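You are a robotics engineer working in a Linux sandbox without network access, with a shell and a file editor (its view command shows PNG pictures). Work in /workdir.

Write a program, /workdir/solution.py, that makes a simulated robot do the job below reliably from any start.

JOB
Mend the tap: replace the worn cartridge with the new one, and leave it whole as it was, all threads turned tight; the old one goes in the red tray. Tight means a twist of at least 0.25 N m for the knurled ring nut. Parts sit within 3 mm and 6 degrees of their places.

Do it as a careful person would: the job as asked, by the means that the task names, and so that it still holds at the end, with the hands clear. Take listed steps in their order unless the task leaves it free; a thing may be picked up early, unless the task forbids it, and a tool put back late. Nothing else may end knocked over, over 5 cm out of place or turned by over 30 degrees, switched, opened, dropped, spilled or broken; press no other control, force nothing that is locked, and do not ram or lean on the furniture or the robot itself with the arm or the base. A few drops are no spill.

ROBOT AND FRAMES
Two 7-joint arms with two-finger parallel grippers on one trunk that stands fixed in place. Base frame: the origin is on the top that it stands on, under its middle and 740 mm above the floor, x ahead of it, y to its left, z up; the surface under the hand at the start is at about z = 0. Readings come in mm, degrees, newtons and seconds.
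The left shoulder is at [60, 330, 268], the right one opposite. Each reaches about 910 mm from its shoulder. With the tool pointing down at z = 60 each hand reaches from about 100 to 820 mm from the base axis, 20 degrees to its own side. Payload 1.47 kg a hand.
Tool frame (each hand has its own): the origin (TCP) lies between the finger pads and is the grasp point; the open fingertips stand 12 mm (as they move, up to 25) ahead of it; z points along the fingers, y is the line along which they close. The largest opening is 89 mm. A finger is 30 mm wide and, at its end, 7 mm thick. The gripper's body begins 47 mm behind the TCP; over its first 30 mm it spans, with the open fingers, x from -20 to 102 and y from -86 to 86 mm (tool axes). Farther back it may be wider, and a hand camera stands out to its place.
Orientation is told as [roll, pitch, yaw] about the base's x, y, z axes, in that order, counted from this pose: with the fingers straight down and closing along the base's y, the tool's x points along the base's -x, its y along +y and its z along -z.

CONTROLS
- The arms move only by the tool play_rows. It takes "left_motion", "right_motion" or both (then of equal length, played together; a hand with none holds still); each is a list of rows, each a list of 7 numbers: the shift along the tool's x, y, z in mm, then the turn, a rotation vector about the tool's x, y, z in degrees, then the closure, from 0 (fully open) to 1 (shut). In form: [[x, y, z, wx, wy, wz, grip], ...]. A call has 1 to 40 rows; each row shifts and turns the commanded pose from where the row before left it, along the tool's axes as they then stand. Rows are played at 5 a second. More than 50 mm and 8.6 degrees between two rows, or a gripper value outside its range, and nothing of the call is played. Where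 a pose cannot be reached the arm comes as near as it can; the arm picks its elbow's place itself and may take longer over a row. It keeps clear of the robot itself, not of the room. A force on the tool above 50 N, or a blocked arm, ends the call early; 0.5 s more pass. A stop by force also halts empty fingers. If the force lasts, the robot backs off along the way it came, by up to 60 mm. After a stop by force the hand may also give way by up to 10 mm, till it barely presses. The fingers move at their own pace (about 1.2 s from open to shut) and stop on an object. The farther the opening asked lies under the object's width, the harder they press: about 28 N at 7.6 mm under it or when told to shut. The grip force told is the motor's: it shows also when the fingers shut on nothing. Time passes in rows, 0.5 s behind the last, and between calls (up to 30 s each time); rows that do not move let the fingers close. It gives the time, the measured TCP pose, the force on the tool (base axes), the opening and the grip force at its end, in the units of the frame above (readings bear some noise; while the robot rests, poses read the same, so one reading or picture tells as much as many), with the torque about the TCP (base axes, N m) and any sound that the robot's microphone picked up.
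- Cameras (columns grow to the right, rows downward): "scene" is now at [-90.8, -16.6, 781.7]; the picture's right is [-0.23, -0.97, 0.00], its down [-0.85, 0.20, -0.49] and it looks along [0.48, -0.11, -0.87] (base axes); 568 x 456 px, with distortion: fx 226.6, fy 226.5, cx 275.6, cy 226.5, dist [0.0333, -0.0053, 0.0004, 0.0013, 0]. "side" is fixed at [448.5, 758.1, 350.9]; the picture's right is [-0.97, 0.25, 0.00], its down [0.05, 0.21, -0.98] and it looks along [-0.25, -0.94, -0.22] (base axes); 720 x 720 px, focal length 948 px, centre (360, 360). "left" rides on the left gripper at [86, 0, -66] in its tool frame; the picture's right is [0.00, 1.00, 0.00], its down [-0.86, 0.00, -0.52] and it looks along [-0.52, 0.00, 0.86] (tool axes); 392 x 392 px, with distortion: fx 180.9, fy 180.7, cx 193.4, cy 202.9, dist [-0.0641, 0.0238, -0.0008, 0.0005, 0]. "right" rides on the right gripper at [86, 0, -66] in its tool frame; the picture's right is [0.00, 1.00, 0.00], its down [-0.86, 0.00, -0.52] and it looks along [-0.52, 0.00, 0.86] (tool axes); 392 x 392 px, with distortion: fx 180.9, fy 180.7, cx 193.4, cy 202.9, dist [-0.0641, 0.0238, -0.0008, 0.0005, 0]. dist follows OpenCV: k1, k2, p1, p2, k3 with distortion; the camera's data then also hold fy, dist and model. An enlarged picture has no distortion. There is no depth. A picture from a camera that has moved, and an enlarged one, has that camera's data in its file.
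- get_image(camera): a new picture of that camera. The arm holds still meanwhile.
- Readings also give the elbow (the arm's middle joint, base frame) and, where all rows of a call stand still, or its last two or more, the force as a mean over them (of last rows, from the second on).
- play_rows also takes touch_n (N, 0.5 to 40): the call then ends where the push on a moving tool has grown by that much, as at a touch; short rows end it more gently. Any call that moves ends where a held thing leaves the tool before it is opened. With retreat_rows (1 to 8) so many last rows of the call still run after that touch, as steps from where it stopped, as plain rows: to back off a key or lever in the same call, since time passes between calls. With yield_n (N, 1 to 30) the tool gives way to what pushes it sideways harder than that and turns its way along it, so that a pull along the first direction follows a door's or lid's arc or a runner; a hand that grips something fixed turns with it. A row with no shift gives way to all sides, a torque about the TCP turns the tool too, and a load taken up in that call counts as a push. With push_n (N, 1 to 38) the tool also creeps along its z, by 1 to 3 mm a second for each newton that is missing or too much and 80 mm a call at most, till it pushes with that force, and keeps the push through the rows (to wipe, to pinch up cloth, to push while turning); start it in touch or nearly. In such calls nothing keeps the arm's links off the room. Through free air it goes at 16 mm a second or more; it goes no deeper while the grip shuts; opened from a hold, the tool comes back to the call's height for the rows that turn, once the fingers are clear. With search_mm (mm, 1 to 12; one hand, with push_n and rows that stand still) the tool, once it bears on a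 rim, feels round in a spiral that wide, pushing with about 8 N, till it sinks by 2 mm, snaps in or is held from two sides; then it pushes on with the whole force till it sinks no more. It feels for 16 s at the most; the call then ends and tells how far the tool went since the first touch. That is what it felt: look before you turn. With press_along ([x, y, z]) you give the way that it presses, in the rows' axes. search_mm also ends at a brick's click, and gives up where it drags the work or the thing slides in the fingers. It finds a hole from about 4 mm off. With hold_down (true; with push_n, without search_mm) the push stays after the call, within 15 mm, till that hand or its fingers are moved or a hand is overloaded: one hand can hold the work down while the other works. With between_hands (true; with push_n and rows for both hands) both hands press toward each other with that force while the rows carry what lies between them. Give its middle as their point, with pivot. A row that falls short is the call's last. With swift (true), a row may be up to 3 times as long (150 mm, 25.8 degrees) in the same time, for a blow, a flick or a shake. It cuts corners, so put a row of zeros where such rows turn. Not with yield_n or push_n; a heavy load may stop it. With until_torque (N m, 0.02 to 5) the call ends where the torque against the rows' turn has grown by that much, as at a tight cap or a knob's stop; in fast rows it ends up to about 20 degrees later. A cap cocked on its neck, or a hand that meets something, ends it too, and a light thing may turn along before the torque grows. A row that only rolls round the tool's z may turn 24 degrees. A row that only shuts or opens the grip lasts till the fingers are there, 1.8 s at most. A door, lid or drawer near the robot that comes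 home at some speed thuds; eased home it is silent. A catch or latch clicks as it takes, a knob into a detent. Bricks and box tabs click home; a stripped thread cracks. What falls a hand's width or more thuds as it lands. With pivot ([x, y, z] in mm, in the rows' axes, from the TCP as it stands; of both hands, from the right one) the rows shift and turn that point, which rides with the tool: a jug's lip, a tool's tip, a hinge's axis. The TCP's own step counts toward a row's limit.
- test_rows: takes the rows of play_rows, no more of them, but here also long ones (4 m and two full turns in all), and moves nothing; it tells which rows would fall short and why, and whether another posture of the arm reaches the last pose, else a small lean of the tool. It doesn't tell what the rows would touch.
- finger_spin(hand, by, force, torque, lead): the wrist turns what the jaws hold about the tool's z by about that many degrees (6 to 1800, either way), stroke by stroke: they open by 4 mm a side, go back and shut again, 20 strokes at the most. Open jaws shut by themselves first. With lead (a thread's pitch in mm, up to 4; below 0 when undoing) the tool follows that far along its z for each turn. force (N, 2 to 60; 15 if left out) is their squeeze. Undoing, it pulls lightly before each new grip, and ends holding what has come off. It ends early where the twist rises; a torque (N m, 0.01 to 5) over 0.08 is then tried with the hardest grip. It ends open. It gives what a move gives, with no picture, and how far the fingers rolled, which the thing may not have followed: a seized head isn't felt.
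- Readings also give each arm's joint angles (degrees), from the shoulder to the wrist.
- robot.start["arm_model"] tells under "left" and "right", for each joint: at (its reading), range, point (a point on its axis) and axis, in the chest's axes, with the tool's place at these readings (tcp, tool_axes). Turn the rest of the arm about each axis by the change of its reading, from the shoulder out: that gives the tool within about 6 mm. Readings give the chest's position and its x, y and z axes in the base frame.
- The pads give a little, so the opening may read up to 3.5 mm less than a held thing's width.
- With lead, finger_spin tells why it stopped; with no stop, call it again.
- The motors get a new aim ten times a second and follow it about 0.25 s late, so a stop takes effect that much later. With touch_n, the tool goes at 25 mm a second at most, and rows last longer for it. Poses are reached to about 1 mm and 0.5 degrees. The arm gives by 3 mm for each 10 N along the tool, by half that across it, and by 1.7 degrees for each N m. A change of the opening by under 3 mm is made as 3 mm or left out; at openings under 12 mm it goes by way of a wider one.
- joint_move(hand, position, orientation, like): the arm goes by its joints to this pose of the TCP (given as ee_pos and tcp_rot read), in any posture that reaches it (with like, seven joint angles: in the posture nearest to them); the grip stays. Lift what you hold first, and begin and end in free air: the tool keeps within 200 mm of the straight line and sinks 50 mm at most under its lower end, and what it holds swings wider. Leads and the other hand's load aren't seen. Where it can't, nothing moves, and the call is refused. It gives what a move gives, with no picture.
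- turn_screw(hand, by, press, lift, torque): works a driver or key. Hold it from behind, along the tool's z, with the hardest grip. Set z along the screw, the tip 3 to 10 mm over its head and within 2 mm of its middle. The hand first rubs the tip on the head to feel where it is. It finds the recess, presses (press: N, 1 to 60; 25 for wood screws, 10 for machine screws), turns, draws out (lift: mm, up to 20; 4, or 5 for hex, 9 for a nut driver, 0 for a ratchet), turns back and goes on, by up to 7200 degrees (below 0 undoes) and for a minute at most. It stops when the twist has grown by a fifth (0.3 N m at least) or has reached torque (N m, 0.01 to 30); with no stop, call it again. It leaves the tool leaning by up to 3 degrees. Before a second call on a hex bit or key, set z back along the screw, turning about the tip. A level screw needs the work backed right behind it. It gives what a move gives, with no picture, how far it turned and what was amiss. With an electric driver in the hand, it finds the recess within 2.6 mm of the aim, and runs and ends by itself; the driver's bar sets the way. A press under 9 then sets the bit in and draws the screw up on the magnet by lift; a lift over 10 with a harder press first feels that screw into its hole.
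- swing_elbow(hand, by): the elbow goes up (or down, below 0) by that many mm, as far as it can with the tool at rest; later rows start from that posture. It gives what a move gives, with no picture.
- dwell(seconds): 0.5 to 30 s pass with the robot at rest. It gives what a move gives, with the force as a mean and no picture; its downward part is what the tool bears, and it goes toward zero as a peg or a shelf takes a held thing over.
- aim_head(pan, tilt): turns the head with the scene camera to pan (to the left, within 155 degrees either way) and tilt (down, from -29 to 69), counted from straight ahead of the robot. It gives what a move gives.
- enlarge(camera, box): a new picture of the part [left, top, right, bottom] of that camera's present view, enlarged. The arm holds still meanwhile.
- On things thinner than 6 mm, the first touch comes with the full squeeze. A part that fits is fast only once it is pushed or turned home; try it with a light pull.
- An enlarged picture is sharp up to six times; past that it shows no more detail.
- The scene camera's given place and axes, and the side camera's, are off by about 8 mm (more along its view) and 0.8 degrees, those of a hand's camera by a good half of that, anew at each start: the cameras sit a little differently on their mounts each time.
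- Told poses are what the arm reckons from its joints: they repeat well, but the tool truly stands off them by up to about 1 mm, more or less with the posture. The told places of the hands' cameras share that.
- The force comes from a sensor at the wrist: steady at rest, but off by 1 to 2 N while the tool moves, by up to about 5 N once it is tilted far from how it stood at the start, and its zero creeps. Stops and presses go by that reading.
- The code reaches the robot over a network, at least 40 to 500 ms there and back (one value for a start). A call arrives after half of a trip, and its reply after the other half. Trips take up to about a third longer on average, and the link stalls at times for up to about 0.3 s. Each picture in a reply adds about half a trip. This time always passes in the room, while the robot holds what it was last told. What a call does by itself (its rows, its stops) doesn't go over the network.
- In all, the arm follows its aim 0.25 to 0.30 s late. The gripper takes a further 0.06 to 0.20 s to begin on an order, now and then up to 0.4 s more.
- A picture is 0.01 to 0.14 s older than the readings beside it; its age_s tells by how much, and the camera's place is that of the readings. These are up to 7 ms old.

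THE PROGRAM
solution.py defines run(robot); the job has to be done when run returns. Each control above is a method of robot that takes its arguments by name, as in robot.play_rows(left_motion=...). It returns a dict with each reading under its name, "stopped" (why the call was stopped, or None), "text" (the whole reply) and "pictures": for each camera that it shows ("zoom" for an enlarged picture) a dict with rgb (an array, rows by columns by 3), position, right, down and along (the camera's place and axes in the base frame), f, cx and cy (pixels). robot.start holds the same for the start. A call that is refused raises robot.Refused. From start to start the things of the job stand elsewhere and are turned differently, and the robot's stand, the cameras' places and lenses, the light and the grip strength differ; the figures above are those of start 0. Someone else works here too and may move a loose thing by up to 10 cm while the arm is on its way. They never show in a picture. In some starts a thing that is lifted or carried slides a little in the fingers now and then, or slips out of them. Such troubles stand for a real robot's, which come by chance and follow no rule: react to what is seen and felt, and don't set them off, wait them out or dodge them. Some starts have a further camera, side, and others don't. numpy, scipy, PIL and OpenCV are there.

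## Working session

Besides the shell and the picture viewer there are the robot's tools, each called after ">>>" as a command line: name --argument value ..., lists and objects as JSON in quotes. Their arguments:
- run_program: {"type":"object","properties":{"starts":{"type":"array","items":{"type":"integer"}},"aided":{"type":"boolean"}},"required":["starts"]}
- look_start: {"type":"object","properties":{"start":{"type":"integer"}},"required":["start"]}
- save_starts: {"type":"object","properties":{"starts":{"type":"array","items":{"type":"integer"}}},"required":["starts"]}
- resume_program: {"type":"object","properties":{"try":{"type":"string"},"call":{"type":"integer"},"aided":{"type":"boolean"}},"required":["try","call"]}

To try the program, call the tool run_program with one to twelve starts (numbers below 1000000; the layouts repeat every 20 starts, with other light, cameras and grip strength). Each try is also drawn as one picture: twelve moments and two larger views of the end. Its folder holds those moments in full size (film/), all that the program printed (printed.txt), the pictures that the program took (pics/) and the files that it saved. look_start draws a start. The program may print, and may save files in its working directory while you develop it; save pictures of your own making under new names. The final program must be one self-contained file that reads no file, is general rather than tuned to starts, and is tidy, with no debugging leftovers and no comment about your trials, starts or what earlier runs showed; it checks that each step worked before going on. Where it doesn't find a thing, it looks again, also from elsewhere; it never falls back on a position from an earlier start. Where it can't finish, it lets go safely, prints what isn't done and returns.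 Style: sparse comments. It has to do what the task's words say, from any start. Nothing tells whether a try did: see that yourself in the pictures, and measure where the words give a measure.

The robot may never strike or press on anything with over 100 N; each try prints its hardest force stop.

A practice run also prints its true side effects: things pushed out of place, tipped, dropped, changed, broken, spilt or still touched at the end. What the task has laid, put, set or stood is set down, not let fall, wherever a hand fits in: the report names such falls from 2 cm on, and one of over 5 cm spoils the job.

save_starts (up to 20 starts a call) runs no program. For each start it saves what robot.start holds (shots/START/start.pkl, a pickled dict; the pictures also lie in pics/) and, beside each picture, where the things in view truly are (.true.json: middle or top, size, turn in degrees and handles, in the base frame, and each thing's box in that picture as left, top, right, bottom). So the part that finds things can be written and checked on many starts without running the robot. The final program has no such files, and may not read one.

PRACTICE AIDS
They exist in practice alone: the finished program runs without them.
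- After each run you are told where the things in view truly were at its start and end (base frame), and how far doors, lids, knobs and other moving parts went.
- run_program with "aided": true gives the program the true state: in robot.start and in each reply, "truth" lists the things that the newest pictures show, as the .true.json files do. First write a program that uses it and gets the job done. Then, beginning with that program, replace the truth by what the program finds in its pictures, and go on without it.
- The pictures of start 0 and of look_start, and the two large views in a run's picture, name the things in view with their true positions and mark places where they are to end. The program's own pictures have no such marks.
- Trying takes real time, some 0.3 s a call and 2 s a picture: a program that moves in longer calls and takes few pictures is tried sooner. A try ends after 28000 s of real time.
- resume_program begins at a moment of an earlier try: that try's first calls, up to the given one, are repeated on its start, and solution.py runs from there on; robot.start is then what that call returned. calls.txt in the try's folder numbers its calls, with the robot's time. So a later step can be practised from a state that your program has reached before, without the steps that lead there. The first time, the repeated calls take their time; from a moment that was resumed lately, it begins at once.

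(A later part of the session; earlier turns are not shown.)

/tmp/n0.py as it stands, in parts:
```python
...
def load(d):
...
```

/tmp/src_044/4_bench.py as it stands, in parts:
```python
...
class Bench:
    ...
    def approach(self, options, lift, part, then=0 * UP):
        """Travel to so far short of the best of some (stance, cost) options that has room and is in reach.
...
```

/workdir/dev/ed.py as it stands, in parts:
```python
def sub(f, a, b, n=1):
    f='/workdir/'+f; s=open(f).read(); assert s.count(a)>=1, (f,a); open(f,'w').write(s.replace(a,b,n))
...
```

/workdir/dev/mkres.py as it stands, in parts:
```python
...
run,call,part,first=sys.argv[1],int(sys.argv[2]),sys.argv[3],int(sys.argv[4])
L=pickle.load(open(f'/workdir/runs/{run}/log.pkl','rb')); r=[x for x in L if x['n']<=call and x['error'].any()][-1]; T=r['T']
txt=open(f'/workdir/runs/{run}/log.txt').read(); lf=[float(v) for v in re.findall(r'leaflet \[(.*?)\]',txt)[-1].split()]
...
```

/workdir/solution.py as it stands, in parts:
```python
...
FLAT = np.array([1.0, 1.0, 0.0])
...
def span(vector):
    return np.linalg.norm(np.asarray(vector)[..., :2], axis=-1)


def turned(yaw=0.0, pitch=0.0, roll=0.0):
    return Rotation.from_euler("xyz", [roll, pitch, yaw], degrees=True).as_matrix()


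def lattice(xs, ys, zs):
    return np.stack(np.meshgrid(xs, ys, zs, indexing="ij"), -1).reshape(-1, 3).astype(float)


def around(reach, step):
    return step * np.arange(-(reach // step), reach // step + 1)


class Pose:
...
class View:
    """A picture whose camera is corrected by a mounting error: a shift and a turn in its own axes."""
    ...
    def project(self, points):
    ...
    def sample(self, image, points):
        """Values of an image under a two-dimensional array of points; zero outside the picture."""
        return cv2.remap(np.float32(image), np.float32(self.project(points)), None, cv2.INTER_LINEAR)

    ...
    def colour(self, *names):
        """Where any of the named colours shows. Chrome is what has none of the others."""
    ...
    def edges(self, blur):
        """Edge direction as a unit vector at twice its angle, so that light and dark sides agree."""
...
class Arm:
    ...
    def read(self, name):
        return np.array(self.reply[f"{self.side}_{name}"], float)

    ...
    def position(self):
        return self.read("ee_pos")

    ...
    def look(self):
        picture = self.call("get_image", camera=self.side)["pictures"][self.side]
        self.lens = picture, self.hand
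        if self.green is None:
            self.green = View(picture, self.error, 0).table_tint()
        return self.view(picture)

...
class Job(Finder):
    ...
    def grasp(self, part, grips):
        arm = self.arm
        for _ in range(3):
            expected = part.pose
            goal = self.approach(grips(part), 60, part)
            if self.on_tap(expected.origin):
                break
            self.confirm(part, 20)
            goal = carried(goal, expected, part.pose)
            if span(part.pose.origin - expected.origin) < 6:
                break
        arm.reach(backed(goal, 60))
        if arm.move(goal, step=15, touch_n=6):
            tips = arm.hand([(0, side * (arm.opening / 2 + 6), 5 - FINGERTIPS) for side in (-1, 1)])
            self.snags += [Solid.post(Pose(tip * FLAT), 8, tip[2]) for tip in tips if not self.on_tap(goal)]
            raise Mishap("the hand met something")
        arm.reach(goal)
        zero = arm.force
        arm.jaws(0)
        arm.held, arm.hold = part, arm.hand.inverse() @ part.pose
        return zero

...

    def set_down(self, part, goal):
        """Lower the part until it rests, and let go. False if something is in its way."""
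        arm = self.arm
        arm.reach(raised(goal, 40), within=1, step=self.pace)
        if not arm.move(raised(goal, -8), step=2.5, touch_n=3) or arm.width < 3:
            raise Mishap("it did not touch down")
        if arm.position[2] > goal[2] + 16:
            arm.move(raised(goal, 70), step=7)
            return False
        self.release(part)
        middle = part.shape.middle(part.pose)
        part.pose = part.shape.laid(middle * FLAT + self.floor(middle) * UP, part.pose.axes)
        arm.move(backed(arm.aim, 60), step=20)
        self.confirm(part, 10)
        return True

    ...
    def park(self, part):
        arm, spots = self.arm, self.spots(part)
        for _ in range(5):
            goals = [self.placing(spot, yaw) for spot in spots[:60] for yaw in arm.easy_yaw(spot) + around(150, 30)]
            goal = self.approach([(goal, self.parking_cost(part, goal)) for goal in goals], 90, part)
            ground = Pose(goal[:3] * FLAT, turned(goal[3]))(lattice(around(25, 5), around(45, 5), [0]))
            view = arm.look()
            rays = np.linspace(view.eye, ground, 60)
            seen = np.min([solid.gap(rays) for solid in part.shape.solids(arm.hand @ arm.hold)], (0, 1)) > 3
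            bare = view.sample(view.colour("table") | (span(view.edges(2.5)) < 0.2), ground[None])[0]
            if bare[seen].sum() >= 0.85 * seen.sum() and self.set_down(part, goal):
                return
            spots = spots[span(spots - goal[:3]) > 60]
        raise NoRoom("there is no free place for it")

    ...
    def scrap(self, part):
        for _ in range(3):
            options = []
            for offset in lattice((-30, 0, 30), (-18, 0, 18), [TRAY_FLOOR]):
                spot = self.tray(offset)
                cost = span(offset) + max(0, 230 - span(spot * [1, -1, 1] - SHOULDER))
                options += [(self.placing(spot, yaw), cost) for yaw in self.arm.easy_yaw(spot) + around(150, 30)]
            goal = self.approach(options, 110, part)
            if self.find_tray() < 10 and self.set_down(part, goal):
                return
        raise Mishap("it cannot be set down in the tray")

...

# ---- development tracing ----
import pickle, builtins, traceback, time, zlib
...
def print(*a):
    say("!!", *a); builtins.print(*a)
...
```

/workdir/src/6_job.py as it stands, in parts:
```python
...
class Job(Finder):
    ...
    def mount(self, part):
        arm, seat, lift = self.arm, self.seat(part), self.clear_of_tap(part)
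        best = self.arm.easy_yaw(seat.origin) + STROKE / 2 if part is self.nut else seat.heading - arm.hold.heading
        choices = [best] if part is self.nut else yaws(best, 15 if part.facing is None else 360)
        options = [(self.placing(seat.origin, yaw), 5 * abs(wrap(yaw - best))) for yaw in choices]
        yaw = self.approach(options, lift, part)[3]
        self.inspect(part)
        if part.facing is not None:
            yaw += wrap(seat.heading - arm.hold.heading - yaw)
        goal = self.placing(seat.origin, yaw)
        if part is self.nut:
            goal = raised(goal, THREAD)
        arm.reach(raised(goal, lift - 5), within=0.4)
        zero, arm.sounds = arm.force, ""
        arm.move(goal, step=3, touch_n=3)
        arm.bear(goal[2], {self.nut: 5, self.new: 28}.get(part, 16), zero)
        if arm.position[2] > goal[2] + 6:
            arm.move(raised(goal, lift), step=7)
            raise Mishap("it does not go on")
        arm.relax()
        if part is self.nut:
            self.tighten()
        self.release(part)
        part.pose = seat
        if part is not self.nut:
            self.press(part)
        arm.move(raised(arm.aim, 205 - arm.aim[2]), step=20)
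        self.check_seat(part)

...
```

```bash
cd /workdir && W=190 ./lg 044_start147 1 110
```

```text
  lay_out  views 3 tap (array([176., 148.,   0.]), 180) [ 6. -2.] tray [  51.3 -176.7    0. ] [-0.7 -1.7] leaflet [406.  123.5   0. ] new [268. 168.   0.] [  1. -13.] 
    sight lever [0.63] [165.9 144.7 138.6] -179.6 err [-3.6 -5.3 -5.4] 0.4deg 
    sight lever [0.58] [166.9 145.1 145.1] 179.8 err [-2.6 -4.9  1.1] -0.2deg 
    sight lever [0.6] [164.6 150.7 144.9] -179.4 err [-4.9  0.7  0.9] 0.6deg 
    sight lever [0.51] [170.1 149.1 144.5] 179.0 err [ 0.6 -0.9  0.5] -1.0deg 
    sight lever [0.55] [169.7 149.9 144.2] 178.6 err [ 0.2 -0.1  0.2] -1.4deg 
    sight lever [0.47] [169.6 149.6 145.2] 178.4 err [ 0.1 -0.4  1.2] -1.6deg 
    sight lever [0.59] [169.9 149.9 143. ] 178.1 err [ 0.4 -0.1 -1. ] -1.9deg 
  calibrate  error [-0.7 -2.8 -5.8  0.1  0.2  0.1] tap [170.1 149.8   0. ] 179.1 [ 0.1 -0.2] [33s]
  stow  right [ 470.  -355.   330.1  -40.1   -0.2   -0.2] q [  15.9  -14.   -16.8  114.1   -4.3   79.3 -139.6] left [170.  150.3 250.  122.4   0.1   0. ] q [ 43.8 -57.8  10.3 155.4   8.8  81
  lay_out  views 3 tap (array([170.1, 149.8,   0. ]), 179) [ 0.1 -0.2] tray [  50.7 -174.7    0. ] [-1.3  0.3] leaflet [402.  123.5   0. ] new [268. 170.   0.] [  1. -11.] 
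survey  #53 t=63 at l [170.  150.3 250.  122.4   0.1   0. ] F=[-0.2  0.   0.3] w=88.9 [60s]
      approach lever [170.1 149.8 167.  179.1   0.    0. ] strain 58 room 94 q [ 40.6 -58.6  13.7 159.1  11.8  79.   44.6] 
    grasp lever #62 t=82 at l [170.1 149.9 166.9 179.1   0.1  -0.2] F=[0.1 4.2 1.8] w=41.4 
   #64 play_rows ['heard: pop']
    bear  to 174.9 dF [ 0.1  0.  -1.4] #64 t=84 at l [170.  149.7 170.8 179.1   0.1  -0.2] F=[-0.1  0.  -0.8] w=41.4 
      sight lever [0.77] [169.5 149.3 174.2] 178.9 err [-1.  -0.7 -0.8] -1.1deg 
      sight lever [0.76] [169.3 149.3 174. ] 178.9 err [-1.2 -0.7 -1. ] -1.1deg 
    inspect lever hold [  0.7   0.4 -23.6] -0.2 err [-1.2 -0.7 -1. ] -1.1deg 
    approach lever [290.4  24.3  23.7  97.    0.1   0. ] strain -30 room 49 q [ 50.4  -6.3   2.5 144.6   0.6  41.5 -30.5] 
    approach lever [240.6 -50.5  23.7 115.3   0.1   0. ] strain -0 room 99 q [ 53.    0.6  11.5 136.9  -0.2  42.4  -0.1] 
    approach lever [315.8 274.8  23.7 137.8   0.1   0. ] strain -30 room 24 q [ 24.7 -33.8 -14.6 166.8 -10.8  46.7 -22. ] 
    approach lever [340.7 -25.3  23.7 128.3   0.1   0. ] strain -0 room 25 q [ 43.7   6.    8.  130.1  -0.9  43.8   0.8] 
    approach lever [ 190.5 -100.6   23.7  106.8    0.1    0. ] strain -0 room 50 q [ 53.2   5.8  20.3 130.9  -3.3  43.7   2.3] 
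  park RAISED NoRoom('there is no free place for it') #105 t=162 at l [ 190.1 -100.9   94.   107.    -0.1    0.2] F=[-0.2 -0.5 -0.9] w=41.4 []
!! lever: there is no free place for it
        approach lever [290.4  24.3  23.7  97.    0.1   0. ] strain -30 room 49 q [ 41.9  -6.2  11.1 144.6   2.1  41.3 -31.9] 
        approach lever [240.6 -50.5  23.7 115.3   0.1   0. ] strain -0 room 99 q [ 44.9   0.6  19.8 136.9  -0.5  42.3   0.3] 
        approach lever [340.7 -25.3  23.7 128.3   0.1   0. ] strain -0 room 25 q [ 37.6   6.2  14.3 130.   -2.2  44.    1.7] 
        approach lever [315.8 274.8  23.7 137.8   0.1   0. ] strain -30 room 24 q [ 17.8 -33.   -6.8 166.7  -4.5  46.3 -26.9] 
        approach lever [ 190.5 -100.6   23.7  106.8    0.1    0. ] strain -0 room 50 q [ 48.5   6.3  25.1 130.5  -4.3  43.7   3.6] 
      park RAISED NoRoom('there is no free place for it') #150 t=245 at l [ 190.  -100.    94.1  107.1    0.1    0.1] F=[-0.1 -0.3 -0.9] w=41.0 []
!! lever: there is no free place for it
        approach lever [290.4  24.3  23.7  97.    0.1   0. ] strain -30 room 49 q [ 37.4  -6.3  15.7 144.4   2.1  41.4 -31.6] 
        approach lever [240.6 -50.5  23.7 115.3   0.1   0. ] strain -0 room 99 q [ 40.5   0.4  24.3 137.2  -0.5  42.    0.1] 
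        approach lever [340.7 -25.3  23.7 128.3   0.1   0. ] strain -0 room 25 q [ 33.4   6.4  18.4 130.1  -3.   44.    2.3] 
        approach lever [315.8 274.8  23.7 137.8   0.1   0. ] strain -30 room 24 q [ 14.9 -32.9  -3.2 167.1  -2.4  45.6 -28.4] 
        approach lever [ 190.5 -100.6   23.7  106.8    0.1    0. ] strain -0 room 50 q [ 45.3   6.1  28.  130.9  -3.8  43.4   2.8] 
      park RAISED NoRoom('there is no free place for it') #197 t=330 at l [ 191.  -100.5   94.3  106.5   -0.1    0. ] F=[-0.1 -0.2 -0.6] w=40.7 []
!! lever: there is no free place for it
        approach lever [290.4  24.3  23.7  97.    0.1   0. ] strain -30 room 49 q [ 35.   -6.6  18.  144.6   3.2  41.6 -32.3] 
        approach lever [240.6 -50.5  23.7 115.3   0.1   0. ] strain -0 room 99 q [ 38.2   0.9  26.4 136.6  -0.9  42.6   0.7] 
        approach lever [340.7 -25.3  23.7 128.3   0.1   0. ] strain -0 room 25 q [ 31.4   6.2  20.5 130.3  -3.2  43.8   2.3] 
        approach lever [315.8 274.8  23.7 137.8   0.1   0. ] strain -30 room 24 q [ 13.8 -32.8  -2.2 166.8  -0.9  45.8 -29.6] 
        approach lever [ 190.5 -100.6   23.7  106.8    0.1    0. ] strain -0 room 50 q [ 43.8   6.4  29.6 130.7  -4.7  43.8   3.6] 
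      park RAISED NoRoom('there is no free place for it') #243 t=414 at l [ 190.  -100.9   93.6  106.9    0.     0.3] F=[ 0.4 -0.1 -1.1] w=40.7 []
!! lever: there is no free place for it
        approach lever [290.4  24.3  23.7  97.    0.1   0. ] strain -30 room 49 q [ 33.3  -6.8  19.8 144.8   3.5  41.3 -32.5] 
        approach lever [240.6 -50.5  23.7 115.3   0.1   0. ] strain -0 room 99 q [ 36.4   0.7  28.  136.8   0.   42.5  -0.1] 
        approach lever [340.7 -25.3  23.7 128.3   0.1   0. ] strain -0 room 25 q [ 30.1   6.5  21.9 129.9  -3.8  44.1   2.4] 
        approach lever [315.8 274.8  23.7 137.8   0.1   0. ] strain -30 room 24 q [ 12.9 -32.6  -1.3 166.7  -0.4  46.1 -30. ] 
        approach lever [ 190.5 -100.6   23.7  106.8    0.1    0. ] strain -0 room 50 q [ 43.    6.6  30.6 130.6  -4.9  43.7   3.8] 
      park RAISED NoRoom('there is no free place for it') #289 t=497 at l [ 189.5 -101.1   93.6  106.8   -0.2   -0.2] F=[ 0.3 -0.1 -0.8] w=40.7 []
!! lever: there is no free place for it
        approach lever [290.4  24.3  23.7  97.    0.1   0. ] strain -30 room 49 q [ 32.7  -6.6  20.3 144.7   3.6  41.2 -33.1] 
        approach lever [240.6 -50.5  23.7 115.3   0.1   0. ] strain -0 room 99 q [ 36.    0.7  28.7 136.8  -0.5  42.5   0.3] 
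        approach lever [340.7 -25.3  23.7 128.3   0.1   0. ] strain -0 room 25 q [ 29.3   6.6  22.5 130.2  -3.4  43.9   2.6] 
   #318 play_rows ['stopped in row 11 (left hand): the held thing left the tool; the commanded pose is now the measured one']
        approach RAISED Mishap('stopped in row 11 (left hand): the held thing left the tool; the commanded pose is now the measured one') #318 t=548 at l [327.7 120.6 128.2 132.8   0.5   0. 
!! lever: stopped in row 11 (left hand): the held thing left the tool; the commanded pose is now the measured one
      release lever #320 t=553 at l [327.8 120.4 128.3 132.8   0.4   0. ] F=[ 0.1 -0.5  0.1] w=60.4 
      stow  right [ 470.  -354.9  330.1  -40.    -0.2   -0.2] q [  15.9  -14.   -16.8  114.1   -4.3   79.3 -139.6] left [327.  121.1 205.7 132.8   0.4   0. ] q [ 24.  -25.3  12.9 144.6   6.4
    free_hands  #323 t=554 at l [327.  121.1 205.7 132.8   0.4   0. ] F=[ 0.  -0.7  0. ] w=60.4 
      approach lever [327.1 120.7 200.  150.    0.    0. ] strain 8 room 92 q [ 20.9 -25.1  15.9 145.1   7.8  59.1   1.3] 
        approach lever [322.6 112.8 200.   60.    0.    0. ] strain -80 room 94 q [ 37.  -23.8   2.4 144.9   1.   58.7 -81.3] 
      identify lever at [322.6 112.8   0. ] [[0.72, 0.73]] -> 0.68 (array([330.2,  93.8,  13.5]), 0, 0) err [ 0.4 -0.2  0. ] -0.5deg 
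    search lever {'name': 'mixer lever', 'centre': [297.0, 101.0, 14.0], 'size': [42.0, 109.0, 27.0], 'yaw': -102.0, 'tilt': 0, 'foot_top_z': [0.0, 27.0]} [16s]
  recover lever #332 t=564 at l [322.  113.3 200.   60.1   0.   -0.2] F=[ 0.  -0.3  0.2] w=60.4 [21s]
      approach lever [330.2  93.8  23.  -12.5   0.    0. ] strain -151 room 33 q [  49.3   -6.1   -8.4  150.8   -1.5   35.2 -150.2] 
      sight lever [0.07] None None  
    grasp RAISED Mishap('it is not where it was') #336 t=577 at l [330.   94.5  82.9 -12.3   0.    0. ] F=[ 0.  -0.3  0. ] w=55.5 [0.07]
!! lever: it is not where it was
      stow  right [ 470.  -354.9  330.1  -40.    -0.2   -0.2] q [  15.9  -14.   -16.8  114.1   -4.3   79.3 -139.6] left [329.6  94.7 204.8 -12.3  -0.1  -0.1] q [  48.6  -20.4   -7.   141.2  
    free_hands  #340 t=582 at l [329.6  94.7 204.8 -12.3  -0.1  -0.1] F=[ 0.2 -0.1  0. ] w=55.5 
      approach lever [330.2  93.8 200.  150.    0.    0. ] strain 11 room 90 q [ 23.6 -20.7  16.3 141.5   6.9  58.7   5. ] 
      approach lever [404.   0. 200. 150.   0.   0.] strain 14 room 29 q [ 23.4   3.   20.7 118.4  -1.   58.8  14.3] 
        approach lever [403.8  -4.7 200.   60.    0.    0. ] strain -76 room 47 q [ 21.2   3.8  23.6 117.6  -1.8  59.  -74.5] 
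      identify lever at [403.8  -4.7   0. ] [[0.24, 0.41]] -> 0.00  
      approach lever [312. 152. 200. 150.   0.   0.] strain 5 room 94 q [ 12.1 -33.2  21.1 150.   13.   61.8  -6.4] 
        approach lever [297.4 159.4 200.   60.    0.    0. ] strain -84 room 72 q [ 32.3 -35.    3.1 152.8   2.   62.  -86.2] 
      identify lever at [297.4 159.4   0. ] [[0.28, 0.3]] -> 0.00  
      approach lever [336.  32. 200. 120.   0.   0.] strain -13 room 105 q [ 24.6 -11.2  21.7 132.9   4.8  57.6 -16.9] 
        approach lever [332.7  18.5 200.  210.    0.    0. ] strain 79 room 88 q [ 16.6 -10.4  30.9 131.3   6.3  57.8  73.5] 
      identify lever at [332.7  18.5   0. ] [[0.75, 0.76]] -> 0.71 (array([327.7,  13.2,  13.5]), 0, 0) err [0.2 0.5 0. ] -0.3deg 
    search lever {'name': 'mixer lever', 'centre': [294.0, 11.0, 14.0], 'size': [42.0, 109.0, 27.0], 'yaw': -87.0, 'tilt': 0, 'foot_top_z': [0.0, 27.0]} [64s]
  recover lever #371 t=634 at l [332.2  19.1 200.1 209.8  -0.1   0. ] F=[ 0.2 -0.2  0.4] w=55.5 [69s]
      approach lever [327.7  13.2  23.    2.7   0.    0. ] strain -128 room 57 q [  34.4    3.5   15.4  139.7   -1.2   36.9 -126.5] 
      sight lever [0.53] [327.4  13.2   0. ] -178.0 err [-0.   0.4  0. ] -1.0deg 
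    grasp lever #382 t=662 at l [327.7  12.9  24.3   1.9  -0.1   0. ] F=[0.3 0.4 3.5] w=41.4 [19s]
      sight lever [0.6] [326.4  13.4  39.8] -178.2 err [0.9 0.2 0.8] -0.2deg 
      sight lever [0.59] [326.6  13.4  39.6] -178.2 err [1.1 0.2 0.6] -0.2deg 
    inspect lever hold [ -0.1  -0.1 -24.4] 179.9 err [1.1 0.2 0.6] -0.2deg 
    approach lever [215.1   0.1  24.4  -4.8  -0.1   0. ] strain -120 room 30 q [  41.2  -10.6   24.1  148.3    6.    41.4 -124.4] 
    release lever #393 t=680 at l [215.3  -0.5  24.1  -4.9   0.1   0. ] F=[0.3 0.1 0.4] w=54.3 
    sight lever [0.51] [215.1  -0.5   0.1] 174.1 err [0.8 0.4 0.1] -0.9deg 
transfer lever #395 t=682 at l [214.6  -0.2  84.8  -4.9   0.   -0.1] F=[0.5 0.1 0.3] w=54.3 [705s]
      approach dome [170.1 149.8 131.  119.1   0.    0. ] strain -2 room 56 q [ 48.8 -56.8   8.6 164.9   7.4  71.7  -9.7] 
    grasp dome #406 t=700 at l [170.1 150.  131.3 119.3  -0.2   0.1] F=[0.4 0.2 0.6] w=50.9 
   #410 play_rows ['heard: pop']
    bear  to 139.3 dF [ 0.1  0.  -0.3] #410 t=705 at l [171.  148.9 138.5 119.3  -0.2   0.1] F=[ 0.5  0.2 -0.1] w=50.9 
      sight dome [0.58] [171.5 147.9 175. ] 179.1 err [ 0.5 -1.1  1. ] 
      sight dome [0.52] [171.  148.7 174. ] 179.1 err [-0.  -0.3  0. ] 
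    inspect dome hold [ -0.3  -0.1 -26.3] 59.8 err [-0.  -0.3  0. ] 
    approach dome [289.9  75.1  26.3 132.   -0.2   0. ] strain 0 room 29 q [ 39.2 -13.8   9.  151.4   3.2  42.6  -2.3] 
    release dome #420 t=724 at l [289.9  74.7  26.3 132.2  -0.4   0. ] F=[0.6 0.1 0.4] w=63.8 
    sight dome [0.72] [290.1  74.    0.1] -168.0 err [ 0.1 -0.   0.1] 
transfer dome #422 t=726 at l [289.5  74.3  86.5 132.2  -0.3   0.1] F=[0.3 0.  0.1] w=63.8 [46s]
      approach ring nut [170.1 149.8 132.  119.1   0.    0. ] strain -2 room 60 q [ 48.  -57.1   9.2 165.    8.3  71.8 -10.6] 
    grasp ring nut #433 t=741 at l [169.9 150.4 131.5 119.   -0.2  -0.2] F=[ 0.5 -0.1  0.4] w=43.7 
    regrip  #438 t=748 at l [170.9 150.5 131.4  41.7   0.1   0.4] F=[1.6 3.1 1.8] w=45.2 
```

```bash
cd /workdir && cat > /tmp/pk.py <<'EOF'
import sys,pickle,numpy as np,cv2
src=open('/workdir/solution.py').read().split('# ---- development tracing')[0]
exec(src)
run=sys.argv[1]
L=pickle.load(open(f'/workdir/runs/{run}/log.pkl','rb'))
ims=[]
for e in L:
    if e['tag'].split('/')[-1].startswith('park') and e['kind']=='get_image':
        v=View(e['pic'],e['error'],e['green']); aim=e['aim']
        ground=Pose(aim[:3]*FLAT,turned(aim[3]))(lattice(around(25,5),around(45,5),[0]))
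        bare=v.colour('table')|(span(v.edges(2.5))<0.2)
        b=v.sample(bare,ground[None])[0]
        im=e['pic']['rgb'].copy()
        im2=im.copy(); im2[~bare]=(im2[~bare]*0.5+np.array([127,0,0])).astype(np.uint8)
        for p,bb in zip(v.project(ground),b): cv2.circle(im2,tuple(np.int32(p)),1,(0,255,0) if bb>0.5 else (255,255,0),-1)
        print(e['n'],e['tag'],round(b.mean(),2), v.sample(v.colour('table'),ground[None]).mean().round(2), e['green'])
        ims.append(np.vstack([im,im2]))
        if len(ims)>=int(sys.argv[2]): break
cv2.imwrite('/tmp/o.png',np.hstack(ims)[...,::-1])
EOF
python3 /tmp/pk.py 044_start147 5
```

```text
70 transfer:lever/park:lever 1.0 1.0 [-0.17033386 -0.15689373]
78 transfer:lever/park:lever 0.97 0.97 [-0.17033386 -0.15689373]
86 transfer:lever/park:lever 0.99 0.99 [-0.17033386 -0.15689373]
94 transfer:lever/park:lever 0.98 0.98 [-0.17033386 -0.15689373]
102 transfer:lever/park:lever 0.97 0.97 [-0.17033386 -0.15689373]
```

View /tmp/o.png

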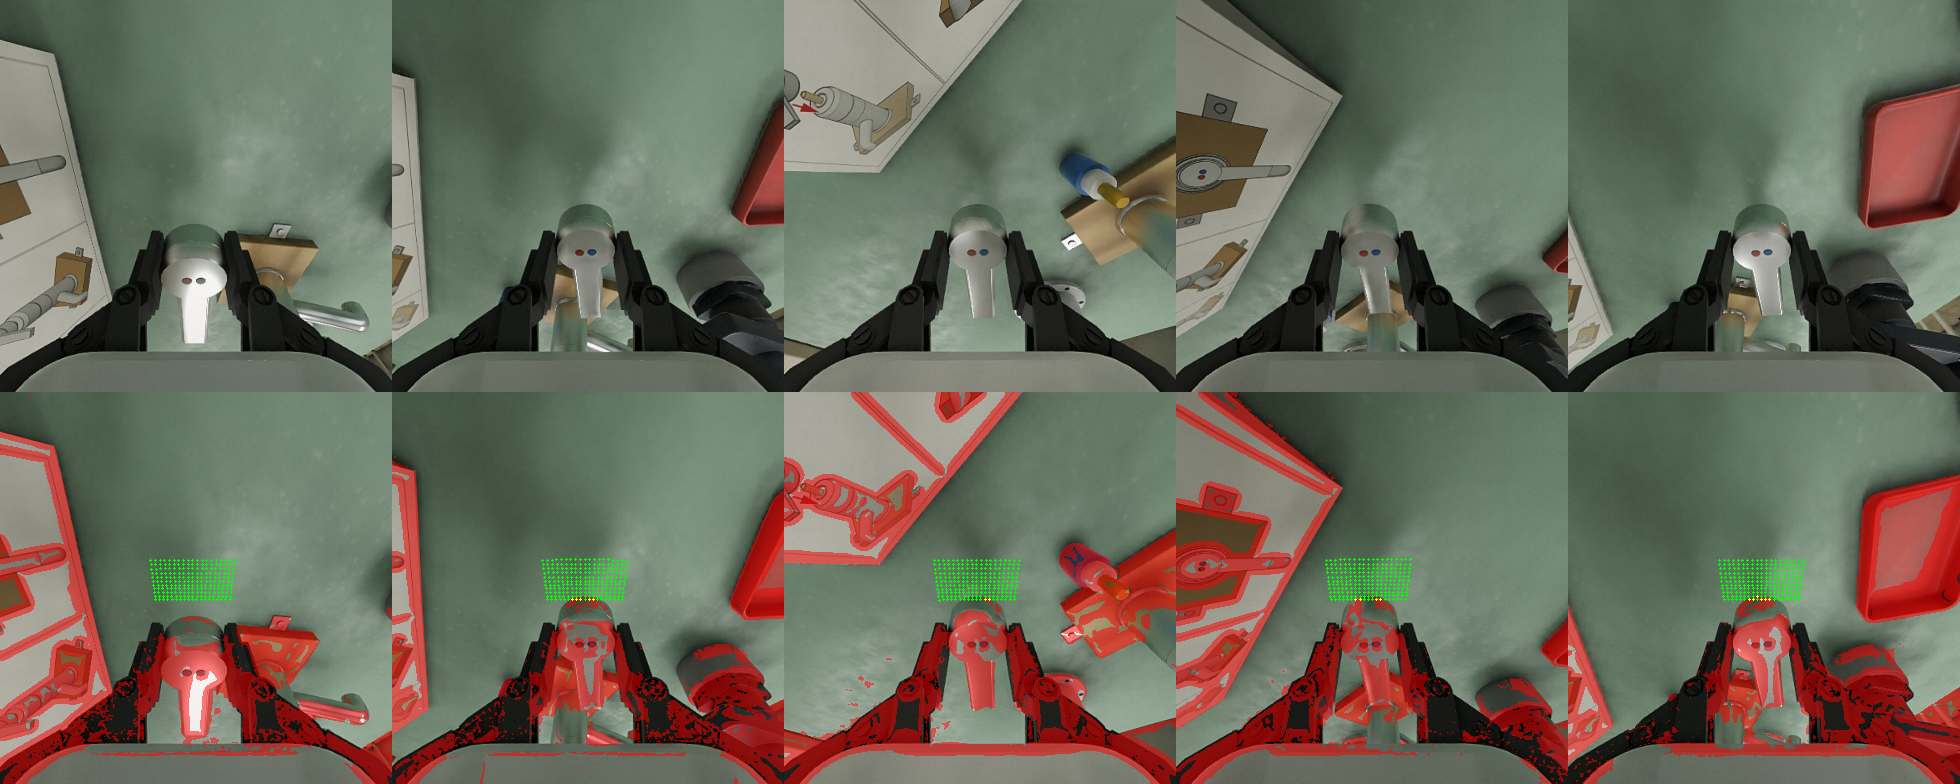

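```bash
cd /workdir && sed -n 66,90p runs/044_start147/calls.txt | cut -c1-260; grep -n "lid" runs/044_start147/log.txt | head; ls runs/044_start147
```

```text
66 85.9 s enlarge
67 88.4 s test_rows
68 91.5 s play_rows
69 93.6 s play_rows
70 93.8 s get_image
71 95.6 s play_rows
72 98.5 s play_rows
73 100.8 s play_rows
74 103.0 s test_rows
75 104.3 s play_rows
76 106.2 s play_rows
77 107.3 s play_rows
78 107.5 s get_image
79 109.3 s play_rows
80 112.3 s play_rows
81 114.6 s play_rows
82 116.5 s test_rows
83 117.8 s play_rows
84 123.2 s play_rows
85 124.3 s play_rows
86 124.4 s get_image
87 126.2 s play_rows
88 129.1 s play_rows
89 131.5 s play_rows
90 133.2 s test_rows
calls.txt
film
film.png
log.pkl
log.txt
pics
printed.txt
solution.py
```

```bash
cd /workdir && grep -n "!!" runs/044_start152/log.txt | cut -c1-120; n=$(grep -n "left the tool" runs/044_start152/log.txt | head -1 | cut -d: -f1); W=200 ./lg 044_start152 $((n-3)) 85 | cut -c1-200
```

```text
135:!! lever: stopped in row 7 (left hand): the held thing left the tool; the commanded pose is now the measured one
160:!! lever: it cannot be passed to the other hand
    bear  to 147.3 dF [-3.6  7.5 30.8] #265 t=405 at l [170.1  99.5 147.5  -5.8  -0.5  -0.4] F=[-2.8  7.3 30.7] w=22.1 [32s]
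    release new cartridge #267 t=408 at l [170.1 100.1 148.6  -5.8  -0.2  -0.3] F=[ 0.4 -0.2  0.4] w=35.6 
      bear  to 180.8 dF [-2.3  7.7 27.7] #277 t=422 at l [169.9 100.  184.8  -5.7  -0.1  -0.5] F=[-2.2  7.2 27.8] w=0.0 
   #278 play_rows ['stopped in row 3 (left hand): the held thing left the tool; the commanded pose is now the measured one']
    press new cartridge #280 t=426 at l [170.  100.4 194.9  -5.8  -0.1  -0.7] F=[0.3 0.  0. ] w=40.9 [18s]
      approach new cartridge [169.8 100.1 205.    0.    0.    0. ] strain -116 room 75 q [  76.2  -45.   -10.1  157.3   -7.9   67.4 -108.2] 
      sight new cartridge [0.62] [169.8  99.8  82. ] 179.3 err [-0.7 -0.2  0. ] -0.7deg 
    check_seat new cartridge #285 t=429 at l [169.4  99.7 204.7  -0.2  -0.2   0. ] F=[0.4 0.2 0.1] w=40.9 
transfer new cartridge #285 t=429 at l [169.4  99.7 204.7  -0.2  -0.2   0. ] F=[0.4 0.2 0.1] w=40.9 [89s]
      approach ring nut [265.3   0.2  24.1   2.2   0.    0. ] strain -120 room 17 q [  75.7   -0.8  -17.6  144.7   -0.6   36.3 -119.1] 
      sight ring nut [0.89] [265.1   0.2   0.1] 2.2 err [0.1 0.2 0.1] 
    grasp ring nut #293 t=441 at l [265.    0.3  24.2   2.3   0.    0.2] F=[ 0.6 -0.4  0. ] w=45.2 
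      sight ring nut [0.77] [265.    0.   40.9] 2.3 err [-1.   0.   0.9] 
      sight ring nut [0.76] [265.9  -0.1  40.3] 2.3 err [-0.1 -0.1  0.3] 
    inspect ring nut hold [  0.4  -0.2 -24.1] -0.1 err [-0.1 -0.1  0.3] 
    approach ring nut [170.1 100.  132.1 195.5   0.2   0. ] strain 80 room 89 q [ 54.  -44.3   9.4 158.1   7.2  66.1  73.1] 
      sight ring nut [0.78] [169.2 100.5 174.4] -164.8 err [0.2 0.5 0.4] 
      sight ring nut [0.77] [168.8 100.3 174. ] -164.8 err [-0.2  0.3  0. ] 
    inspect ring nut hold [  0.6  -0.6 -24.1] -0.1 err [-0.2  0.3  0. ] 
    bear  to 136.1 dF [-0.9  3.6  6. ] #304 t=461 at l [170.9 100.1 136.7 195.3   0.4   0.1] F=[-0.6  2.9  5. ] w=45.2 
    regrip  #311 t=476 at l [169.5  99.7 136.5 195.5  -0.1   0.1] F=[ 0.4 -0.2 -0.1] w=43.6 
    regrip  #316 t=489 at l [169.5  99.7 136.2 195.3  -0.1  -0.1] F=[ 0.3 -0.6  0.1] w=44.9 
    regrip  #323 t=504 at l [170.6 100.  134.6 195.5   0.1  -0.3] F=[ 4.2 -2.2 -0.1] w=45.2 
    regrip  #328 t=516 at l [169.9  99.8 134.3 195.6   0.    0. ] F=[ 1.7 -3.1 -0.5] w=43.6 
    regrip  #334 t=530 at l [169.7  99.7 133.2 195.6  -0.1   0. ] F=[-0.5  1.3  2.2] w=44.9 
    regrip  #341 t=545 at l [170.   99.5 132.8 195.5  -0.1  -0.4] F=[ 1.2 -1.4  0.4] w=44.9 
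    snug  True T [0.25, 0.35, 0.47, 0.55, 0.59, 0.41] #349 t=559 at l [169.7 100.1 132.   77.8  -0.2   0. ] F=[ 1.5 -0.9 -4.2] w=44.9 
    release ring nut #350 t=561 at l [169.6  99.2 133.   76.8  -0.2   0. ] F=[ 0.4  0.1 -0.3] w=58.4 
      sight ring nut [0.58] [169.6 100.2 108. ] 179.3 err [-0.4  0.2  0. ] 
    check_seat ring nut #352 t=562 at l [169.8 100.3 205.3  76.8  -0.2  -0.1] F=[0.5 0.3 0.1] w=58.4 
transfer ring nut #352 t=562 at l [169.8 100.3 205.3  76.8  -0.2  -0.1] F=[0.5 0.3 0.1] w=58.4 [165s]
      approach dome [ 365.2 -200.5   26.1  119.4    0.     0. ] strain -1 room 29 q [ 68.7  36.4 -11.1  90.5   8.4  53.8  -5.8] 
      sight dome [0.67] [ 365.2 -200.4    0.1] 179.4 err [0.2 0.6 0.1] 
    grasp dome #361 t=576 at l [ 364.9 -200.1   25.8  119.4   -0.2   -0.2] F=[0.3 0.  0. ] w=50.5 
      sight dome [0.63] [ 365.9 -200.6   40.3] 179.4 err [-0.1  0.4  0.3] 
      sight dome [0.63] [ 365.8 -200.4   40.1] 179.4 err [-0.2  0.6  0.1] 
    inspect dome hold [ -0.5  -0.3 -25.8] 60.0 err [-0.2  0.6  0.1] 
    approach dome [169.4 100.4 130.8 119.3  -0.2   0. ] strain 4 room 62 q [ 74.5 -44.1  -8.7 157.6  -6.7  66.6  10.4] [17s]
      sight dome [0.59] [170.   99.2 174.9] 179.4 err [ 0.   0.2 -0.1] 
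      sight dome [0.58] [169.9  99.4 174.7] 179.4 err [-0.1  0.4 -0.3] 
    inspect dome hold [ -0.6  -0.4 -25.8] 60.0 err [-0.1  0.4 -0.3] 
    bear  to 130.8 dF [-3.1  5.3 18.6] #378 t=603 at l [170.1 100.1 131.6 119.4  -0.1   0.4] F=[-3.   5.  18.4] w=50.5 
    release dome #380 t=606 at l [169.4 100.4 132.  119.4  -0.2   0.4] F=[ 0.3 -0.6 -0.5] w=64.0 
   #389 play_rows ['heard: snap']
      bear  to 158.9 dF [-2.2  4.6 20.7] #389 t=620 at l [169.9  99.4 163.2 119.3   0.4  -0.1] F=[-1.6  4.5 20.6] w=20.8 
   #390 play_rows ['stopped in row 3 (left hand): the held thing left the tool; the commanded pose is now the measured one']
    press dome #392 t=624 at l [170.4  99.2 172.6 119.4   0.3   0.1] F=[-0.1 -0.3 -0.4] w=71.0 [16s]
      sight dome [0.56] [169.9 100.1 105. ] 179.3 err [-0.1  0.1  0. ] 
    check_seat dome #394 t=625 at l [170.   99.1 205.6 119.4   0.4   0.1] F=[-0.3 -0.6 -0.5] w=71.0 
transfer dome #394 t=625 at l [170.   99.1 205.6 119.4   0.4   0.1] F=[-0.3 -0.6 -0.5] w=71.0 [71s]
      approach lever [ 290.  -151.8   23.1  116.8    0.     0. ] strain 1 room 32 q [ 72.8  23.1  -8.8 112.3   4.8  45.2  -2.1] 
      sight lever [0.64] [ 290.1 -151.8    0.1] 116.6 err [0.4 0.3 0.1] 0.6deg 
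    grasp lever #402 t=637 at l [ 289.6 -152.6   24.4  116.6    0.1    0. ] F=[-0.8 -0.6  3.3] w=41.6 
      sight lever [0.72] [ 289.9 -150.5   39.4] 115.6 err [0.2 0.6 0.4] -0.4deg 
      sight lever [0.72] [ 289.8 -150.4   39.2] 115.9 err [0.1 0.7 0.2] -0.1deg 
    inspect lever hold [  1.   -0.5 -24.5] -0.7 err [0.1 0.7 0.2] -0.1deg 
   #406 play_rows ['stopped in row 7 (left hand): the held thing left the tool; the commanded pose is now the measured one']
    approach RAISED Mishap('stopped in row 7 (left hand): the held thing left the tool; the commanded pose is now the measured one') #406 t=641 at l [ 289.6 -152.   160.5  116.6   -0.1    0.1] F=[-0.2
!! lever: stopped in row 7 (left hand): the held thing left the tool; the commanded pose is now the measured one
      release lever #408 t=646 at l [ 290.2 -151.9  160.5  116.6   -0.1    0.1] F=[ 0.2 -0.7 -0.3] w=60.4 
      stow  right [ 469.4 -404.8  330.5  -40.     0.2   -0.1] q [  35.8  -16.3  -39.8  112.5  -10.5   80.5 -141.1] left [ 289.9 -151.2  204.9  116.6   -0.1    0.1] q [ 72.5  13.3  -8.9 104.3   2.4  62
    free_hands  #411 t=647 at l [ 289.9 -151.2  204.9  116.6   -0.1    0.1] F=[ 0.3 -0.2 -0.3] w=60.4 
      approach lever [ 290.2 -150.7  200.   120.     0.     0. ] strain 4 room 111 q [ 72.6  13.6  -9.1 104.9   2.5  61.9   2.5] 
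      approach lever [ 236. -132.  200.  120.    0.    0.] strain 9 room 110 q [ 75.5   6.3  -6.6 114.2   1.   59.7   8.3] 
        approach lever [ 225.5 -129.4  200.    30.     0.     0. ] strain -80 room 105 q [ 69.7   5.    0.6 115.8  -0.2  59.1 -79.4] 
      identify lever at [ 225.5 -129.4    0. ] [[0.34, 0.49]] -> 0.01  [20s]
      approach lever [316.  -4. 200. 120.   0.   0.] strain -7 room 46 q [ 64.   -7.6 -11.  130.   -1.7  57.4  -6.2] 
        approach lever [308.   7. 200. 210.   0.   0.] strain 82 room 27 q [ 54.9 -10.1  -2.2 132.7  -0.5  57.4  83. ] 
      identify lever at [308.   7.   0.] [[0.37, 0.36]] -> 0.00  
      approach lever [ 392. -188.  200.  120.    0.    0.] strain -3 room 72 q [55.3 29.9  2.9 80.9 -1.6 69.2 -1.6] 
      approach lever [ 158.8 -172.   200.    60.     0.     0. ] strain -41 room 30 q [ 60.7   9.9  19.3 110.1  -3.6  60.6 -38.3] 
        approach lever [336.  -86.4 200.  180.    0.    0. ] strain 56 room 30 q [ 51.8   7.2   4.8 113.   -0.7  59.9  56.9] 
      identify lever at [ 336.  -286.4    0. ] [[0.67, 0.69]] -> 0.48 (array([ 337.8, -293.1,   13.5]), 180, 162) TILTED [329.0, -324.0, 14.0] 180 yaw 162.0 z [0.0, 27.0] 
      approach lever [464. -84. 290.  60.   0.   0.] strain -74 room 24 q [ 40.2  20.6   7.1  80.2  -2.5  79.4 -72.6] 
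        approach lever [ 304.9 -182.8  200.   120.     0.     0. ] strain 4 room 115 q [60.4 20.3  4.8 95.4 -1.9 64.4  5.8] 
      identify lever at [478.1 -82.8   0. ] [[0.36, 0.43]] -> 0.03  
      approach lever [ 264.  -134.8  200.    30.     0.     0. ] strain -84 room 125 q [ 50.5   8.9  16.8 111.2  -3.   60.1 -81.5] 
        approach lever [ 353.9 -118.1  200.   180.     0.     0. ] strain 57 room 33 q [ 57.5  13.9  -0.8 104.2   0.4  61.9  56.2] 
      identify lever at [ 353.9 -318.1    0. ] [[0.72, 0.73]] -> 0.64 (array([ 338.3, -292.6,   13.5]), 180, 162) TILTED [329.0, -324.0, 14.0] 180 yaw 162.0 z [0.0, 27.0] 
    search lever {'name': 'mixer lever', 'centre': [329.0, -324.0, 14.0], 'size': [42.0, 109.0, 27.0], 'yaw': 162.0, 'tilt': 180, 'foot_top_z': [0.0, 27.0]} [120s]
        approach lever [ 318.8 -351.5   30.3   71.7   22.     0. ] strain -39 room 64 q [ 48.5  48.3  22.5  79.8  -1.1  38.8 -45.9] 
      grasp lever #476 t=773 at l [ 318.3 -350.9   30.2   71.9   21.7   -0.4] F=[ 0.4 -0.2 -0.1] w=22.1 [18s]
      hand_over RAISED NoRoom('it cannot be passed to the other hand') #477 t=775 at l [ 324.  -333.    76.1   71.9   21.9   -0.4] F=[ 0.1 -0.2 -1.3] w=22.1 []
!! lever: it cannot be passed to the other hand
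        approach lever [203.5 -47.3  30.3  -1.7  21.7   0. ] strain -112 room 21 q [  10.7   12.2   47.2  126.7   10.6   57.6 -130.1] 
```

```bash
cd /workdir && W=200 ./lg 044_start152 160 62 | cut -c1-200; sed -n 474,480p runs/044_start152/calls.txt; grep -n "#47[6-9]" runs/044_start152/log.txt | cut -c1-300
```

```text
!! lever: it cannot be passed to the other hand
        approach lever [203.5 -47.3  30.3  -1.7  21.7   0. ] strain -112 room 21 q [  10.7   12.2   47.2  126.7   10.6   57.6 -130.1] 
        release lever #488 t=806 at l [203.9 -47.4  29.6  -1.7  21.6   0. ] F=[ 0.3  0.3 -0.7] w=35.3 
      stow  right [ 469.4 -404.7  330.5  -40.     0.2   -0.1] q [  35.8  -16.2  -39.8  112.5  -10.4   80.5 -141.1] left [225.2 -47.9 205.1  -1.6  21.5   0. ] q [   7.7   -0.5   49.1  121.    18.8   72
    free_hands  #492 t=810 at l [225.2 -47.9 205.1  -1.6  21.5   0. ] F=[ 0.3  0.2 -1.1] w=35.3 [34s]
      approach lever [265.5 -50.2 200.  120.    0.    0. ] strain 2 room 112 q [ -5.7 -12.5  64.4 127.3  13.2  58.9  -8.8] 
        approach lever [264.7 -50.5 200.   30.    0.    0. ] strain -88 room 123 q [  9.2  -8.6  50.8 127.7   7.9  57.8 -94.5] 
      identify lever at [264.7 -50.5   0. ] [[0.69, 0.7]] -> 0.61 (array([265.5, -50. ,  13.5]), 180, 87) TILTED [232.0, -48.0, 14.0] 180 yaw 88.0 z [0.0, 27.0] 
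    search lever {'name': 'mixer lever', 'centre': [232.0, -48.0, 14.0], 'size': [42.0, 109.0, 27.0], 'yaw': 88.0, 'tilt': 180, 'foot_top_z': [0.0, 27.0]} [20s]
        approach lever [203.6 -47.2  27.  177.4   0.    0. ] strain 67 room 18 q [ 30.7   1.6  38.6 141.5  -1.9  37.4  68.2] 
      grasp lever #513 t=852 at l [203.8 -46.9  26.8 177.5   0.2  -0.1] F=[ 0.3 -0.2 -0.7] w=22.1 [18s]
        stow  left [290.1 400.3 329.3 179.8  -0.2   0.2] q [  38.   -23.8  -37.8  118.1  165.7  -81.6 -175.4] left [290.1 400.3 329.3 179.8  -0.2   0.2] q [  38.   -23.8  -37.8  118.1  165.7  -81.6 -1
      hand_over lever #539 t=897 at r [ 290.5 -100.6  329.8 -180.1   -0.1  -89.9] F=[-1.5 -2.1 -1.6] w=41.6 [48s]
    retrieve lever #539 t=897 at r [ 290.5 -100.6  329.8 -180.1   -0.1  -89.9] F=[-1.5 -2.1 -1.6] w=41.6 [68s]
        approach lever [ 290. -150.   23. -262.    0.    0.] strain -120 room 25 q [ 19.5 -26.2  20.  161.3  12.9  44.2 110.1] 
        release lever #549 t=926 at r [ 290.1 -148.4   24.3 -261.9   -0.3    0. ] F=[ 0.2 -0.4 -0.2] w=54.5 
        sight lever [0.61] [ 295.  -147.6    0.1] 97.6 err [5.3 1.6 0.1] -0.4deg 
      stow  right [ 468.9 -404.6  330.6  -40.1   -0.1    0. ] q [   0.7  -12.5   -9.7  113.2   -2.2   79.2 -148.3] left [290.1 400.3 329.3 179.8  -0.2   0.2] q [  38.   -23.8  -37.8  118.1  165.7  -81
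      stow  left [290.2 400.3 329.3 179.8  -0.2   0.2] q [  38.   -23.8  -37.8  118.1  165.7  -81.6 -175.4] left [290.2 400.3 329.3 179.8  -0.2   0.2] q [  38.   -23.8  -37.8  118.1  165.7  -81.6 -175
      untwist  left [190.6   0.1 300.7 111.6   0.    0.1] q [ 51.5 -25.   13.8 128.4   6.   76.1  -5.7] 
      stow  right [ 468.9 -404.6  330.5  -40.1   -0.1    0. ] q [   0.7  -12.6   -9.7  113.2   -2.2   79.2 -148.3] left [190.6   0.1 300.7 111.6   0.    0.1] q [ 51.5 -25.   13.8 128.4   6.   76.1  -5
    free_hands  #573 t=950 at l [190.6   0.1 300.7 111.6   0.    0.1] F=[ 0.1  0.2 -0.9] w=42.2 [43s]
      approach lever [ 290.1 -148.4  200.   120.     0.     0. ] strain 4 room 119 q [ 48.9  13.6  17.  105.4  -4.5  61.9   7.7] 
        approach lever [ 290.2 -148.2  200.    30.     0.     0. ] strain -86 room 135 q [ 39.5  14.2  27.3 105.8  -7.6  61.4 -80.4] 
      identify lever at [ 290.2 -148.2    0. ] [[0.66, 0.69]] -> 0.63 (array([ 288.9, -149.8,   13.5]), 0, 0) err [-0.8 -0.6  0. ] 0.2deg 
    search lever {'name': 'mixer lever', 'centre': [285.0, -116.0, 14.0], 'size': [42.0, 109.0, 27.0], 'yaw': -172.0, 'tilt': 0, 'foot_top_z': [0.0, 27.0]} [16s]
    find_tray  moved 3 [0. 3.] 
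  recover lever #583 t=961 at l [ 289.4 -149.1  199.3   29.8   -0.1   -0.3] F=[ 0.1  0.7 -0.9] w=42.2 [186s]
      approach lever [ 288.9 -149.8   23.    98.2    0.     0. ] strain -17 room 26 q [ 49.2  23.3  16.4 112.9  -9.3  45.1 -10.9] 
      sight lever [0.64] [ 289.4 -149.8    0. ] 97.8 err [-0.2 -0.7  0. ] -0.2deg 
    grasp lever #594 t=985 at l [ 289.3 -150.4   24.6   97.9    0.1    0. ] F=[ 0.3 -1.4  1.9] w=41.6 
      sight lever [0.7] [ 288.8 -146.9   39.7] 97.5 err [-0.3  0.3 -0.3] 0.5deg 
      sight lever [0.7] [ 288.8 -146.7   39.5] 97.6 err [-0.3  0.6 -0.5] 0.6deg 
    inspect lever hold [  2.6  -0.3 -25.2] -0.2 err [-0.3  0.6 -0.5] 0.6deg 
    approach lever [172.4  99.8 169.2 179.5   0.1   0. ] strain 63 room 91 q [ 52.7 -44.2  10.1 157.7   7.5  66.3  56.2] 
      sight lever [0.75] [171.  101.2 175.2] 178.2 err [-0.5  0.3  0.2] 0.2deg 
      sight lever [0.73] [170.2 101.2 174.3] 178.3 err [-1.3  0.4 -0.7] 0.3deg 
    inspect lever hold [  2.7  -0.6 -25.2] -1.0 err [-1.3  0.4 -0.7] 0.3deg 
    bear  to 169.2 dF [-2.3  4.7  9.5] #613 t=1012 at l [171.5  99.2 169.5 180.2   0.1  -0.1] F=[-2.1  5.   7.6] w=41.6 
    release lever #615 t=1015 at l [171.5  99.7 169.6 180.2   0.1   0.2] F=[ 0.4  0.3 -1.3] w=54.5 
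   #628 play_rows ['heard: snap']
      bear  to 192.0 dF [-3.1  6.9 28.9] #628 t=1033 at l [169.6  99.6 196.7 180.2   0.2   0.4] F=[-3.1  7.6 28.2] w=12.5 
    press lever #630 t=1036 at l [169.4  99.8 206.5 180.2   0.1   0.3] F=[ 0.7  0.8 -1. ] w=60.4 [18s]
      sight lever [0.58] [169.4 100.4 144. ] 179.5 err [-1.1  1.   0. ] 0.5deg 
    check_seat lever #632 t=1037 at l [169.4 100.  204.9 180.2   0.1   0.2] F=[ 0.3  0.2 -1. ] w=60.4 
transfer lever #632 t=1037 at l [169.4 100.  204.9 180.2   0.1   0.2] F=[ 0.3  0.2 -1. ] w=60.4 [417s]
  approach worn cartridge [ 139.6 -168.3  200.    90.     0.     0. ] strain -9 room 31 q [ 64.1   8.5  17.7 111.8  -2.8  60.1  -7. ] 
  find_tray  moved 3 [2. 1.] 
  approach worn cartridge [ 139.6 -168.3  200.    90.     0.     0. ] strain -9 room 31 q [ 64.1   8.5  17.7 111.8  -2.8  60.1  -7. ] 
  sight worn cartridge [0.67] [ 140.3 -169.3    2.5] -170.9 err [-0.2  0.5 -1.5] 
check_scrap  #640 t=1044 at l [ 139.2 -168.7  200.1   90.     0.     0.2] F=[ 0.3  0.9 -1.5] w=60.4 
474 769.9 s play_rows
475 771.0 s play_rows
476 772.9 s play_rows
477 775.1 s play_rows
478 787.2 s play_rows
479 788.6 s play_rows
480 789.6 s test_rows
158:      grasp lever #476 t=773 at l [ 318.3 -350.9   30.2   71.9   21.7   -0.4] F=[ 0.4 -0.2 -0.1] w=22.1 [18s]
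159:      hand_over RAISED NoRoom('it cannot be passed to the other hand') #477 t=775 at l [ 324.  -333.    76.1   71.9   21.9   -0.4] F=[ 0.1 -0.2 -1.3] w=22.1 []
```

```bash
cd /workdir && python3 - <<'EOF'
exec(open('/workdir/dev/ed.py').read())
sub(J,'''    def set_down(self, part, goal):
        """Lower the part until it rests, and let go. False if something is in its way."""
''','''    def set_down(self, part, goal, retry):
        """Lower the part until it rests, and let go. False if something seems to be in its way.

        An early touch on a retry means instead that the part has slid down in the fingers.
        """
''')
sub(J,"if arm.position[2] > goal[2] + 16:","if arm.position[2] > goal[2] + (34 if retry else 16):")
sub(J,'''        for _ in range(5):
            goals = [self.placing''','''        for retry in range(5):
            goals = [self.placing''')
sub(J,"seen.sum() and self.set_down(part, goal):","seen.sum() and self.set_down(part, goal, retry):")
sub(J,'''        for _ in range(3):
            options = []
            for offset''','''        for retry in range(3):
            options = []
            for offset''')
sub(J,"< 10 and self.set_down(part, goal):","< 10 and self.set_down(part, goal, retry):")
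EOF
cat dev/ed.py | head -20; cat mk; ./mk dev/trace.py && python3 -c "import ast;ast.parse(open('solution.py').read())"
```

```text
def sub(f, a, b, n=1):
    f='/workdir/'+f; s=open(f).read(); assert s.count(a)>=1, (f,a); open(f,'w').write(s.replace(a,b,n))
def between(f, a, b, new):
    f='/workdir/'+f; s=open(f).read(); i=s.index(a); j=s.index(b,i); open(f,'w').write(s[:i]+new+s[j:])
G,V,A,B,S,J,T='src/1_geom.py','src/2_vision.py','src/3_arm.py','src/4_bench.py','src/5_search.py','src/6_job.py','dev/trace.py'
#!/bin/sh
cd /workdir; cat src/*.py "$@" > solution.py; python3 -c "import ast;ast.parse(open('solution.py').read())"
```

```bash
cd /workdir && python3 - <<'EOF'
exec(open('/workdir/dev/ed.py').read())
sub(J,"yaw = self.approach(options, lift, part)[3]","yaw = self.approach(options, lift + 15, part)[3]")
EOF
./mk dev/trace.py
```

```text
(no output)
```

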